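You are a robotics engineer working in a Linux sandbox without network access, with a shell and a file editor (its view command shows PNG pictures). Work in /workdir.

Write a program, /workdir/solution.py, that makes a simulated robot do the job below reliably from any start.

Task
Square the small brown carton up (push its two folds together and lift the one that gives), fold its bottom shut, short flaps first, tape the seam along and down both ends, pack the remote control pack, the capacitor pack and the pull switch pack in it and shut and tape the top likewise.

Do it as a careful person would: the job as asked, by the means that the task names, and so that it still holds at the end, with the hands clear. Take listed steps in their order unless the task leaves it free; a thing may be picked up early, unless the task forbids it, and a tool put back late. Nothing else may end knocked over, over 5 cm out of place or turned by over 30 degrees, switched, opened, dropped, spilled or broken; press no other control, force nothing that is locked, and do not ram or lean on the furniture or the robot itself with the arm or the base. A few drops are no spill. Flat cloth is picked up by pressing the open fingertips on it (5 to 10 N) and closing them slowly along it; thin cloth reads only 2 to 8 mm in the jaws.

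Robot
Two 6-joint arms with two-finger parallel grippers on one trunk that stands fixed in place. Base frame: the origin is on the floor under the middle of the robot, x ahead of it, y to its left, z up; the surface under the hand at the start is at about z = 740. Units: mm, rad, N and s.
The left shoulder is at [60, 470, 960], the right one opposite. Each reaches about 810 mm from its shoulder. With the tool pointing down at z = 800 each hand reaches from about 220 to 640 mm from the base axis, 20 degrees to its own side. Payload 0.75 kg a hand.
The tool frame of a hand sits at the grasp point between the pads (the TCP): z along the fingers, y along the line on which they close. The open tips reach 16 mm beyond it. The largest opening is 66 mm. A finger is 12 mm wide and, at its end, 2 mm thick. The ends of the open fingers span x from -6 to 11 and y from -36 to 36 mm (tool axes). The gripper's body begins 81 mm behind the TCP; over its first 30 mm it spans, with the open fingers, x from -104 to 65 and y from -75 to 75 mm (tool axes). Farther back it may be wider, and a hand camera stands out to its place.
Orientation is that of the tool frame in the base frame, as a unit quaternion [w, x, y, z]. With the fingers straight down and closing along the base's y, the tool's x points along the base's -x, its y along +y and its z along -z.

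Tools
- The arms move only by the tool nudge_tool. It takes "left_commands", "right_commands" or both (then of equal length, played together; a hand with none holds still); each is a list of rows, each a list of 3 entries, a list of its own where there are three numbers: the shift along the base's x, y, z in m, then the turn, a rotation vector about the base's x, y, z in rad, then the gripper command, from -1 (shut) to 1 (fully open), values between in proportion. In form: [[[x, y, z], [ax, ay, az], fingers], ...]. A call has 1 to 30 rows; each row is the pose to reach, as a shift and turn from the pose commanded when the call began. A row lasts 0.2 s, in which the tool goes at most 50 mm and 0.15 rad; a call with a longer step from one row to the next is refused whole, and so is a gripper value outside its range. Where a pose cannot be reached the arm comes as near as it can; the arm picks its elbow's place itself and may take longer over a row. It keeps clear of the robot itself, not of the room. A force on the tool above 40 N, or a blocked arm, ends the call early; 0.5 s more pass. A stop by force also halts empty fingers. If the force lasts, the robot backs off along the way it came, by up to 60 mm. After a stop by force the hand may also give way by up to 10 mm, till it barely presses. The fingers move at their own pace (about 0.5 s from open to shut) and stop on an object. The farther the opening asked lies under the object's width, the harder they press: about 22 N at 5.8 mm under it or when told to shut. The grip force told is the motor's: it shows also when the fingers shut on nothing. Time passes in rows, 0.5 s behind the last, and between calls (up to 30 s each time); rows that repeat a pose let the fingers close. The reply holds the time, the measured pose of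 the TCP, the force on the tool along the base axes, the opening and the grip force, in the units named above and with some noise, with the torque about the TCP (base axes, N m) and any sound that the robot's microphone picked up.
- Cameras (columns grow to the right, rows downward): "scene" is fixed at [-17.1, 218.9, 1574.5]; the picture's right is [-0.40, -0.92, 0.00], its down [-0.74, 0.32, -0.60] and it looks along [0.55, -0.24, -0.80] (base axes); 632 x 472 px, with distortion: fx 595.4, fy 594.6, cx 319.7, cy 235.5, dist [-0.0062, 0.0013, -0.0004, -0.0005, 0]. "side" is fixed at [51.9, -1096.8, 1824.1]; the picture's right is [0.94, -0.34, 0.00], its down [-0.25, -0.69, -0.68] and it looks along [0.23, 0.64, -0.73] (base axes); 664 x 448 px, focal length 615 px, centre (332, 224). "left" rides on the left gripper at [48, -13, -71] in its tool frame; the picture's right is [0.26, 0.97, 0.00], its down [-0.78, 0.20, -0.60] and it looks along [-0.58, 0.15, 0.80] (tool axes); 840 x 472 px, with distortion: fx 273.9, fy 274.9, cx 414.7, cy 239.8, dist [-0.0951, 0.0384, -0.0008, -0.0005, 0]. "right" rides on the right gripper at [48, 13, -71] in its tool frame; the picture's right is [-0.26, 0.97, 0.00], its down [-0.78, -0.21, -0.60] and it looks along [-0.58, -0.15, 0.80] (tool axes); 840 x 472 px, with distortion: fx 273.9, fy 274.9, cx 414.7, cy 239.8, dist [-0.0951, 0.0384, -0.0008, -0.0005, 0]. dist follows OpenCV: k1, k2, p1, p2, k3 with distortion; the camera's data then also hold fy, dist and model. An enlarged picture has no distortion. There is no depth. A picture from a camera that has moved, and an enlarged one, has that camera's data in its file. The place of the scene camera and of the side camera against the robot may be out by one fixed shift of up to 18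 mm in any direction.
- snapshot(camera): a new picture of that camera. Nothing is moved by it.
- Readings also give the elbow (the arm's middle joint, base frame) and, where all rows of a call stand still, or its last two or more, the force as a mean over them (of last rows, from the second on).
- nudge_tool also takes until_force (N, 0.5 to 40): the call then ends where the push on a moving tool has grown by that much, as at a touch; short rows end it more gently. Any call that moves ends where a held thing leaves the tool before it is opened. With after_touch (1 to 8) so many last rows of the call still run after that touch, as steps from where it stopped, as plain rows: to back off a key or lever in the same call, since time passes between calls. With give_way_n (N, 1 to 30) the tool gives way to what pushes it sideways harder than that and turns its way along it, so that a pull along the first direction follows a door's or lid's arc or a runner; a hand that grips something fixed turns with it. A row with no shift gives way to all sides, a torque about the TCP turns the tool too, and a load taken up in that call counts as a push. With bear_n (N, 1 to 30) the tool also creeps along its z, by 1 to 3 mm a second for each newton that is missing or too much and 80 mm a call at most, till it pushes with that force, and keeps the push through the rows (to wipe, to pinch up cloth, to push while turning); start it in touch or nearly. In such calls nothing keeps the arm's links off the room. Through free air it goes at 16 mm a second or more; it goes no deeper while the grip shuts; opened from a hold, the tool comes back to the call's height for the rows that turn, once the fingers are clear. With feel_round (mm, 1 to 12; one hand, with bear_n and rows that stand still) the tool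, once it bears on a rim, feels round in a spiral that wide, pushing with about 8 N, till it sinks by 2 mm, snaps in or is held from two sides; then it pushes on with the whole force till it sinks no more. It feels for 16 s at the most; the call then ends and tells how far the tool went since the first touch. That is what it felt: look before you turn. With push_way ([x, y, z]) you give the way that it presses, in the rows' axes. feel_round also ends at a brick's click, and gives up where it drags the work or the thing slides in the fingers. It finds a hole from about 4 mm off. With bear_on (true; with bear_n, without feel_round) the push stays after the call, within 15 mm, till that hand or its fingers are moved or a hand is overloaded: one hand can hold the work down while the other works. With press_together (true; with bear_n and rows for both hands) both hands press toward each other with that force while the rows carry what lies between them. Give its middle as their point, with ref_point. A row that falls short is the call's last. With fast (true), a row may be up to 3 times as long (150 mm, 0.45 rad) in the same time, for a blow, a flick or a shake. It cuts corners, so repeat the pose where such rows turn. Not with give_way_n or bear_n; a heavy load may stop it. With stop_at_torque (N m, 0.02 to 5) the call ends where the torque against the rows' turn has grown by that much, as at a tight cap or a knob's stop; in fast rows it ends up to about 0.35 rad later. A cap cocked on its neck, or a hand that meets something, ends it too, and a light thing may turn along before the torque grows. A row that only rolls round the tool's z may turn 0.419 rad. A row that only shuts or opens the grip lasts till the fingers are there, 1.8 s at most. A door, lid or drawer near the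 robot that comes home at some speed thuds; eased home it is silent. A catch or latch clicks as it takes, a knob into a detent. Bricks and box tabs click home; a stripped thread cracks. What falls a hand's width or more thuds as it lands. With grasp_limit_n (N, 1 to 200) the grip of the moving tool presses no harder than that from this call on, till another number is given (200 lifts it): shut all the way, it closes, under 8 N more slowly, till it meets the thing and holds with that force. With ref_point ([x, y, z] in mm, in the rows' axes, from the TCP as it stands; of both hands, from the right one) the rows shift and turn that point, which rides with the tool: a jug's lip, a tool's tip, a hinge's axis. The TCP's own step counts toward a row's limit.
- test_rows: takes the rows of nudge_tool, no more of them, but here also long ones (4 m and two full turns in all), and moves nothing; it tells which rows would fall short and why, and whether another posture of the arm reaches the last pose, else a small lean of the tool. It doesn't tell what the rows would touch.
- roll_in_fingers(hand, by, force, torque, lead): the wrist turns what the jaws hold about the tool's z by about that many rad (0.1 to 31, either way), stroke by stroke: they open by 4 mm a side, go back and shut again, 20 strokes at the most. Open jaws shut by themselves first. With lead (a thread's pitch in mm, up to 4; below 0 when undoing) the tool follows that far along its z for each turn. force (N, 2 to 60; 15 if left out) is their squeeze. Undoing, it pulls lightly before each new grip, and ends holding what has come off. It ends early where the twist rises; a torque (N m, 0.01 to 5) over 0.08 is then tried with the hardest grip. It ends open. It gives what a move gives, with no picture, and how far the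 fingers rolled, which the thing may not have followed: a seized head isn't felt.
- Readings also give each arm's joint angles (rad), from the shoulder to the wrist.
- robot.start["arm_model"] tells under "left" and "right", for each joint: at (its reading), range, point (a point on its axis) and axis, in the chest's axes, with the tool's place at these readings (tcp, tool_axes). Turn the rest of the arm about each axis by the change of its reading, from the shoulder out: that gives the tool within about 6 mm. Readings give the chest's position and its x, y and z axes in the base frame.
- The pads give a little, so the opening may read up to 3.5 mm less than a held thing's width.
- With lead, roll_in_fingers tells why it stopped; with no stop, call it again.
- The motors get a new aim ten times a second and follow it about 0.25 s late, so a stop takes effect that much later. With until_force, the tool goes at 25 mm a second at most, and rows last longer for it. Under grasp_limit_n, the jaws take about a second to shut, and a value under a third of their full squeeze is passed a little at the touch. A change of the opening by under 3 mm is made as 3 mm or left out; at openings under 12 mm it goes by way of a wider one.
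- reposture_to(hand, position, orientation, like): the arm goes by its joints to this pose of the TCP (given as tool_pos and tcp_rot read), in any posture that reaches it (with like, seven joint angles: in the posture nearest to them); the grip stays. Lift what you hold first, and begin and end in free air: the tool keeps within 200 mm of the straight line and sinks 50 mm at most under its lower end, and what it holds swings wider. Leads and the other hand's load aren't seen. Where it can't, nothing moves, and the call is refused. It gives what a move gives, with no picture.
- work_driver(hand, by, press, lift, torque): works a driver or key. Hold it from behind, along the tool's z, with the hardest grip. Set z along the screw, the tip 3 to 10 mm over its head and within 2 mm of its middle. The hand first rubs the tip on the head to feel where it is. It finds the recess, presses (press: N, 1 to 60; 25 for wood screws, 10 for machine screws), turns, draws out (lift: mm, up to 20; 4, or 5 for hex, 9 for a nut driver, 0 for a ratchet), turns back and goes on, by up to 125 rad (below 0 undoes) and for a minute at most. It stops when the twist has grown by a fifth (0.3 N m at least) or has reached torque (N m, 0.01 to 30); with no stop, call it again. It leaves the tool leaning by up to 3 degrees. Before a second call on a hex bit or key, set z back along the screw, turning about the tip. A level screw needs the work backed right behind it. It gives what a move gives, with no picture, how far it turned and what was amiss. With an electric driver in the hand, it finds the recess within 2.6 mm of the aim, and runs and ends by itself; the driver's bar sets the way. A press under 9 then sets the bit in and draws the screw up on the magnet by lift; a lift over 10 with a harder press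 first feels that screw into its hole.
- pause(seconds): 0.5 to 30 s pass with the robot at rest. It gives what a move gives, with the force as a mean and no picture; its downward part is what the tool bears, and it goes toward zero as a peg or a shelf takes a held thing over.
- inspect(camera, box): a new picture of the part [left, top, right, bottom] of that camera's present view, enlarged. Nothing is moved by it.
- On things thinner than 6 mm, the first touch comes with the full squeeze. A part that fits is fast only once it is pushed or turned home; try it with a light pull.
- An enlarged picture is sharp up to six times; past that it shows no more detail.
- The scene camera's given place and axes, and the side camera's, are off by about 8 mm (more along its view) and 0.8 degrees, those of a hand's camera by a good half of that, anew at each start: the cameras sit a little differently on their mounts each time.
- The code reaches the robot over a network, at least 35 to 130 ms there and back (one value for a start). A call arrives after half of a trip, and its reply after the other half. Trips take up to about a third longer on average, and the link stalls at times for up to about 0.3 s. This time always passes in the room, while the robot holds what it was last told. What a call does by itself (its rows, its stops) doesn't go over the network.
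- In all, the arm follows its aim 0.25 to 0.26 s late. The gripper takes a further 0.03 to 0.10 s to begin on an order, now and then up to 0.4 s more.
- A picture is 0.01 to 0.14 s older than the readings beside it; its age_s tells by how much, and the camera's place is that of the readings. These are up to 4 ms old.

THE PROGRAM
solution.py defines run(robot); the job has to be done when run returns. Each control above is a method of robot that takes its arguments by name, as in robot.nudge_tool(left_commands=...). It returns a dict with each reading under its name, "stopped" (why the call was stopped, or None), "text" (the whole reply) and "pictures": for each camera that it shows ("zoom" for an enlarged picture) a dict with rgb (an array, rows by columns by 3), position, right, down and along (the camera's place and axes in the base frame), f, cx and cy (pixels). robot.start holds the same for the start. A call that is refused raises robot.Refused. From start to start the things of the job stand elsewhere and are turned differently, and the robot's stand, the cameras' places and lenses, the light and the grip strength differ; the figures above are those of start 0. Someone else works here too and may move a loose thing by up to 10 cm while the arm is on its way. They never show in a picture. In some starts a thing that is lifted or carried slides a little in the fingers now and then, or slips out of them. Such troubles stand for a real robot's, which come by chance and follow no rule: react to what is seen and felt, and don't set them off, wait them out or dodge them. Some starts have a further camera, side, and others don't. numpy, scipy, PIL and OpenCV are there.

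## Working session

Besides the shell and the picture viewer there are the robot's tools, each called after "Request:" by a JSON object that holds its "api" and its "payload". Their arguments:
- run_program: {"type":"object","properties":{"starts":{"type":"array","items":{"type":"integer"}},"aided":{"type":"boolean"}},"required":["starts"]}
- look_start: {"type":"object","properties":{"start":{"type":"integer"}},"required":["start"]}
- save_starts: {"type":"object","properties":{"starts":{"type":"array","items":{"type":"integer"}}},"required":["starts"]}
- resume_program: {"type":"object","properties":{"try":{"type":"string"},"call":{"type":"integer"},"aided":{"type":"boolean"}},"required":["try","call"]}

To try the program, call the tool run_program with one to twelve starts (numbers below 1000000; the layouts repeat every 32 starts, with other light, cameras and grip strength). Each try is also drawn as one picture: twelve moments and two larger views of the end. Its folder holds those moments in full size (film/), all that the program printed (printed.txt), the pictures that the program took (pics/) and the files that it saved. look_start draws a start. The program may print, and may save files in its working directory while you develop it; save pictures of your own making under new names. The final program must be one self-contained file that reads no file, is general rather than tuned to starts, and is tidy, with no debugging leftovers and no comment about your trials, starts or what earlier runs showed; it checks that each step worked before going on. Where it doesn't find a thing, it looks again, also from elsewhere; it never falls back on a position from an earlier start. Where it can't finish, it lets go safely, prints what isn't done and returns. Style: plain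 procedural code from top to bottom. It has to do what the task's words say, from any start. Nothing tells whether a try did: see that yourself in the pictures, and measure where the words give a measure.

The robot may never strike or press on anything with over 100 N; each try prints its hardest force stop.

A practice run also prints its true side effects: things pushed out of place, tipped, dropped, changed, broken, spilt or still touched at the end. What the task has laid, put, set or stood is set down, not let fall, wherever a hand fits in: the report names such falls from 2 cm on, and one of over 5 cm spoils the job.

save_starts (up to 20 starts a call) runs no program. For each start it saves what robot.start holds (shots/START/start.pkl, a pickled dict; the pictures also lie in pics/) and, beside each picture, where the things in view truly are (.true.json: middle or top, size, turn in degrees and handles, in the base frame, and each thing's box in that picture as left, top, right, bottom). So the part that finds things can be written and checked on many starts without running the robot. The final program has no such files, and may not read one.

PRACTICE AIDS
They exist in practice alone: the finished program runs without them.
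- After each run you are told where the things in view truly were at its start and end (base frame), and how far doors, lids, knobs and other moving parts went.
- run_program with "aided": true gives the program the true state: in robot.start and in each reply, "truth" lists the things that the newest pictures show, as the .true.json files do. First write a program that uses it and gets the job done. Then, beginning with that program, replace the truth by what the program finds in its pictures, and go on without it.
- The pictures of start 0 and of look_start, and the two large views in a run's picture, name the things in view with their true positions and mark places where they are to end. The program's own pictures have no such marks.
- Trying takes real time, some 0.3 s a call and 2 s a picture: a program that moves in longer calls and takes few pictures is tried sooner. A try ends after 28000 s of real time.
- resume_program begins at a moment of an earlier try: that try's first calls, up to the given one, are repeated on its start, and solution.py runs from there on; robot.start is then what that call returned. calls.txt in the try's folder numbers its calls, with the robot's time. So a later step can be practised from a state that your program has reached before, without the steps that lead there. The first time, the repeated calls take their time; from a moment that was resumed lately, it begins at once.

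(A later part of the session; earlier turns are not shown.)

```bash
cd /workdir; ls; wc -l src/p*.py src_096/p*.py
```

```text
__pycache__
dev
final_094.py
pics
runs
shots
solution.py
src
src_079
src_091
src_093
src_096
start0
tools
view
   349 src/p1_base.py
   568 src/p2_vision.py
   410 src/p3_steps.py
   454 src/p4_tape.py
   158 src/p5_job.py
   349 src_096/p1_base.py
   533 src_096/p2_vision.py
   410 src_096/p3_steps.py
   454 src_096/p4_tape.py
   158 src_096/p5_job.py
  3843 total
```

```bash
cd /workdir; cat src/p1_base.py
```

```text
"""Erects a small carton, tapes its bottom, packs three packs in it and tapes its top.

Units are mm, N and degrees (joint angles in rad), in the robot's base frame.
"""
import cv2
import numpy as np
from scipy.optimize import least_squares
from scipy.spatial.transform import Rotation

# ---------------------------------------------------------------- geometry


def V(*a):
    return np.array(a, float)


O, X, Y, Z = V(0, 0, 0), V(1, 0, 0), V(0, 1, 0), V(0, 0, 1)
TABLE = 740.0
norm = np.linalg.norm


def unit(v):
    return np.asarray(v, float) / norm(v)


def sind(d):
    return np.sin(np.radians(d))


def cosd(d):
    return np.cos(np.radians(d))


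def wrap(d, period=360):
    return (d + period / 2) % period - period / 2


def rotvec(v):
    return cv2.Rodrigues(np.asarray(v, float))[0]


def logrot(R):
    return Rotation.from_matrix(R).as_rotvec()


def turn(axis, d):
    return rotvec(unit(axis) * np.radians(d))


def ry(d):
    c, s = cosd(d), sind(d)
    return np.array([[c, 0, s], [0, 1, 0], [-s, 0, c]])


def rz(d):
    c, s = cosd(d), sind(d)
    return np.array([[c, -s, 0], [s, c, 0], [0, 0, 1]])


def heading(d):
    return V(cosd(d), sind(d), 0)


def frame(z, y):
    """Tool axes with the fingers along z, closing as nearly along y as they can."""
    z = unit(z)
    y = unit(y - z * (y @ z))
    return np.column_stack([np.cross(y, z), y, z])


def lean(d, by, roll=0):
    """Tool axes that point down, leaning `by` toward the level direction d, jaws across d."""
    return frame(unit(d) * sind(by) - Z * cosd(by), np.cross(Z, d)) @ rz(roll)


def grid(*axes):
    return np.stack(np.meshgrid(*axes, indexing='ij'), -1).reshape(-1, len(axes)).astype(float)


# ---------------------------------------------------------------- arm model

HANDS = ('left', 'right')
SIDE = {'left': 1, 'right': -1}
SHOULDER = {'left': V(60, 470, 960), 'right': V(60, -470, 960)}
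MIRROR = {'left': V(-1, 1, 1, -1, 1, -1), 'right': V(1, 1, 1, 1, 1, 1)}
UPPER_ARM, ELBOW_BEND, FOREARM, HAND = 305.9, 0.196, 300.0, 199.7
JOINT_MIN = V(-3.054, -1.815, 0.035, -3.054, -1.832, -3.054)
JOINT_MAX = V(3.054, 1.221, 3.106, 3.054, 2.199, 3.054)
STIFFNESS = V(80, 280, 270, 70, 140, 10) * 1000          # N mm / rad
FRICTION = V(.0024, .0117, .0096, .0038, .0043, .0034)   # rad by which a joint trails
REACH = 598                                              # shoulder to wrist
TIP = V(0, 0, 16)


def forward(h, a):
    """TCP, tool axes, Jacobian and the joints' places for six joint angles."""
    a = np.degrees(a)
    R1 = rz(a[0])
    shoulder = SHOULDER[h]
    elbow = shoulder + R1 @ ry(a[1] + np.degrees(ELBOW_BEND))[:, 2] * UPPER_ARM
    R3 = R1 @ ry(a[1] + a[2])
    wrist = elbow + R3[:, 2] * FOREARM
    R4 = R3 @ rz(a[3])
    R = R4 @ ry(a[4]) @ rz(a[5])
    p = wrist + R[:, 2] * HAND
    axes = np.array([Z, R1[:, 1], R1[:, 1], R3[:, 2], R4[:, 1], R[:, 2]])
    joints = np.array([shoulder, shoulder, elbow, wrist, wrist, wrist])
    return p, R, np.vstack([np.cross(axes, p - joints).T, axes.T]), joints


def tool(h, a):
    return forward(h, a)[:2]


def wrist_reach(h, p, R):
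    return norm(p - R[:, 2] * HAND - SHOULDER[h])


def drawn_in(h, p, R):
    """The pose, brought toward the shoulder on the level as far as it takes to be within easy reach."""
    d = p - R[:, 2] * HAND - SHOULDER[h]
    return p - unit(d * (1, 1, 0)) * max(0, norm(d[:2]) - np.sqrt((REACH - 18) ** 2 - d[2] ** 2)), R


def inverse(h, p, R, flipped):
    """Joint angles for a pose, with the wrist bent one way or, flipped, the other."""
    d = p - R[:, 2] * HAND - SHOULDER[h]
    elbow = np.arccos(np.clip((d @ d - UPPER_ARM ** 2 - FOREARM ** 2) / (2 * UPPER_ARM * FOREARM), -1, 1))
    rise = np.arctan2(np.hypot(d[0], d[1]), d[2])
    rise -= np.arctan2(FOREARM * np.sin(elbow), UPPER_ARM + FOREARM * np.cos(elbow))
    a1, a2, a3 = np.arctan2(d[1], d[0]), rise - ELBOW_BEND, elbow + ELBOW_BEND
    M = (rz(np.degrees(a1)) @ ry(np.degrees(a2 + a3))).T @ R
    s = -1 if flipped else 1
    return V(a1, a2, a3, np.arctan2(s * M[1, 2], s * M[0, 2]), s * np.arccos(np.clip(M[2, 2], -1, 1)),
             np.arctan2(s * M[2, 1], -s * M[2, 0]))


def inverse_near(h, p, R, near):
    """The joint angles for a pose that follow on from `near` without a jump."""
    both = [inverse(h, p, R, flipped) for flipped in (False, True)]
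    for a in both:
        a[[3, 5]] = near[[3, 5]] + wrap(a[[3, 5]] - near[[3, 5]], 2 * np.pi)
    return min(both, key=lambda a: np.abs(a - near).sum())


def reachable(h, p, R, a):
    return wrist_reach(h, p, R) < REACH and np.all(a > JOINT_MIN) and np.all(a < JOINT_MAX)


def within_reach(h, p, R):
    return reachable(h, p, R, inverse(h, p, R, False))


def sag(h, a):
    """How far the arm's own weight turns each joint from its command."""
    p, _, J, joints = forward(h, a)

    def moment(d):
        return np.cross(d, -Z * 1e-6) @ J[3:]
    return (moment(joints[2] - joints[0]) * V(0, 23, 0, 0, 0, 0)
            + moment(joints[3] - joints).diagonal() * V(0, 30.4, 28, 0, 0, 0)
            + moment(p - joints[3]) * V(0, 13.6, 12.5, 38, 18.3, 0))


# ---------------------------------------------------------------- motion
# A waypoint is (TCP, tool axes, grip, push); None, or a short tuple, keeps what there is.
# The push is a force on the world, made by commanding the soft joints that much too far.

STATE = {}
ARM = {h: {} for h in HANDS}


def call(name, **arguments):
    """One robot call; keeps its readings and what was heard."""
    reply = getattr(STATE['robot'], name)(**arguments)
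    if 'left_tool_pos' in reply:
        take_readings(reply)
    STATE['heard'] += ' '.join(line for line in reply['text'].split('\n') if line.startswith('heard'))
    return reply


def take_readings(reply):
    for h, arm in ARM.items():
        w, x, y, z = reply[h + '_tcp_rot']
        told = V(*reply[h + '_joint angles'])[[0, 1, 3, 4, 5, 6]] * MIRROR[h]
        finer = inverse_near(h, V(*reply[h + '_tool_pos']), Rotation.from_quat([x, y, z, w]).as_matrix(), told)
        arm['read'] = finer if np.abs(finer - told).max() < .004 else told
        arm['p'], arm['R'] = tool(h, arm['read'] + arm['offset'])
        arm['opening'], arm['force'] = reply[h + '_opening'], V(*reply[h + '_force'])


def begin(robot):
    STATE.clear()
    STATE.update(robot=robot, heard='')
    for arm in ARM.values():
        arm.clear()
        arm.update(offset=np.zeros(6), grip=1.0, push_at=O, load=0.0, load_at=O)
    take_readings(robot.start)
    for h in HANDS:
        hold_still(h)


def set_aim(h, a, **more):
    ARM[h].update(aim=a, **more)
    ARM[h]['aim_p'], ARM[h]['aim_R'] = tool(h, a)


def reposture(h, a, trail):
    arm = ARM[h]
    command = a - arm['offset'] - sag(h, a) + trail + lead(h, a, O)
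    p, R = tool(h, command)
    x, y, z, w = Rotation.from_matrix(R).as_quat()
    reply = call('reposture_to', hand=h, position=p.tolist(), orientation=[float(v) for v in (w, x, y, z)],
                 like=np.insert(command * MIRROR[h], 2, 0).tolist())
    set_aim(h, a, command=(p, R), trail=trail, trim=np.zeros(6), push=O)
    return reply


def hold_still(h):
    """Makes the place where the arm is its aim, with no push."""
    reposture(h, ARM[h]['read'] + ARM[h]['offset'], np.zeros(6))


def lead(h, a, push):
    """The joint offsets that give this push and bear the load in the hand."""
    arm = ARM[h]
    _, R, J, _ = forward(h, a)
    pairs = (push, arm['push_at']), (Z * arm['load'], arm['load_at'])
    return sum(J.T @ np.r_[f, np.cross(R @ r, f)] for f, r in pairs) / STIFFNESS


def command_rows(h, rows):
    """nudge_tool rows for rows of (joint angles, grip, push), and the arm's state behind them."""
    arm = ARM[h]
    p0, R0 = last_p, last_R = arm['command']
    before, trail = arm['aim'] + lead(h, arm['aim'], arm['push']), arm['trail']
    out = []
    for a, grip, push in rows:
        led = a + lead(h, a, push)
        trail, before = np.clip(trail + 4 * (led - before), -FRICTION, FRICTION), led
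        p, R = tool(h, led - arm['offset'] - sag(h, a) + trail + arm['trim'])
        step, spin = p - last_p, logrot(R @ last_R.T)
        last_p = last_p + step * min(1, 49.5 / (norm(step) + 1e-9))
        last_R = rotvec(spin * min(1, .148 / (norm(spin) + 1e-9))) @ last_R
        out.append([((last_p - p0) / 1000).tolist(), logrot(last_R @ R0.T).tolist(), float(grip)])
    return out, dict(a=a, command=(last_p, last_R), trail=trail, grip=grip, push=push)


def play(rows, **options):
    for i in range(0, len(next(iter(rows.values()))), 30):
        made = {h: command_rows(h, rows[h][i:i + 30]) for h in rows}
        reply = call('nudge_tool', **{h + '_commands': made[h][0] for h in rows}, **options)
        for h in rows:
            set_aim(h, **made[h][1])
        if reply['stopped']:
            for h in HANDS:
                hold_still(h)
            raise RuntimeError('an arm was stopped: ' + str(reply['stopped']))


def plan_rows(ways, step, spin, by_joints):
    """Rows of (joint angles, grip, push) that take the hands through their waypoints together."""
    now = {h: (ARM[h]['aim_p'], ARM[h]['aim_R'], ARM[h]['grip'], ARM[h]['push']) for h in ways}
    angles = {h: ARM[h]['aim'] for h in ways}
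    rows = {h: [] for h in ways}
    for goals in zip(*ways.values()):
        goal = {h: tuple(old if new is None else new for old, new in zip(now[h], tuple(g) + (None,) * 3))
                for h, g in zip(ways, goals)}
        tracks, count = {}, 1
        for h in ways:
            (p0, R0), (p1, R1) = now[h][:2], goal[h][:2]
            track = [angles[h]]
            end = inverse(h, p1, R1, angles[h][4] < 0)
            for u in np.linspace(0, 1, 13)[1:]:
                if by_joints:
                    a = angles[h] + (end - angles[h]) * u
                    p, R = (p1, R1) if u == 1 else tool(h, a)
                else:
                    p, R = p0 + (p1 - p0) * u, rotvec(logrot(R1 @ R0.T) * u) @ R0
                    a = inverse_near(h, p, R, track[-1])
                if not reachable(h, p, R, a):
                    raise RuntimeError('the %s arm cannot reach %s' % (h, np.round(p)))
                pa, Ra = tool(h, track[-1])
                need = max(norm(p - pa) / step, norm(logrot(R @ Ra.T)) / spin, np.abs(a - track[-1]).max() / .16)
                count = max(count, int(np.ceil(12 * need - 1e-3)))
                track.append(a)
            tracks[h] = np.array(track)
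        for h in ways:
            for u in np.arange(1, count + 1) / count:
                angles[h] = V(*[np.interp(u * 12, range(13), column) for column in tracks[h].T])
                rows[h].append((angles[h], goal[h][2], now[h][3] + (goal[h][3] - now[h][3]) * u))
        now = goal
    return rows


def move(left=None, right=None, step=30, spin=.11, dwell=0, by_joints=False, **options):
    """Takes one hand or both through lists of waypoints, at `step` mm a row at the most."""
    ways = {h: way for h, way in zip(HANDS, (left, right)) if way}
    rows = plan_rows(ways, step, spin, by_joints)
    play({h: r + r[-1:] * dwell for h, r in rows.items()}, **options)


def go(h, *waypoints, **options):
    move(**{h: list(waypoints)}, **options)


def both(*pairs, **options):
    move([pair[0] for pair in pairs], [pair[1] for pair in pairs], **options)


def shift(h, d, **options):
    go(h, (ARM[h]['aim_p'] + d, None, None, O), **options)


def set_grip(h, grip, dwell=1, **options):
    go(h, (None, None, grip), dwell=dwell, **options)


def swing(h, p, R, grip=None, flipped=False):
    """Goes to a pose in free air by the joints, whatever posture the arm is in."""
    arm = ARM[h]
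    a = inverse(h, p, R, flipped)
    if not reachable(h, p, R, a):
        raise RuntimeError('the %s arm cannot reach %s' % (h, np.round(p)))
    if grip is not None and grip != arm['grip']:
        set_grip(h, grip, 0)
    reply = reposture(h, a, np.clip(4 * (a - arm['aim']), -FRICTION, FRICTION))
    if reply['stopped'] or np.abs(arm['read'] + arm['offset'] - a).max() > .1:
        hold_still(h)
        raise RuntimeError('the %s arm did not get to %s' % (h, np.round(p)))


def settle(*hands):
    """Corrects what the arms, in free air, are short of their aims."""
    hands = [h for h in hands if norm(ARM[h]['p'] - ARM[h]['aim_p']) > 1.5]
    for h in hands:
        arm = ARM[h]
        error = arm['aim'] - arm['offset'] - arm['read']
        taken_up = np.sign(error) * FRICTION * np.where(error * arm['trail'] > 0, 1, .7)
        arm['trail'] = np.where(np.abs(error) > .002, taken_up, arm['trail'])
        arm['trim'] = arm['trim'] + error * .7
    if hands:
        play({h: [(ARM[h]['aim'], ARM[h]['grip'], ARM[h]['push'])] for h in hands})


def wait(seconds):
    call('pause', seconds=seconds)
```

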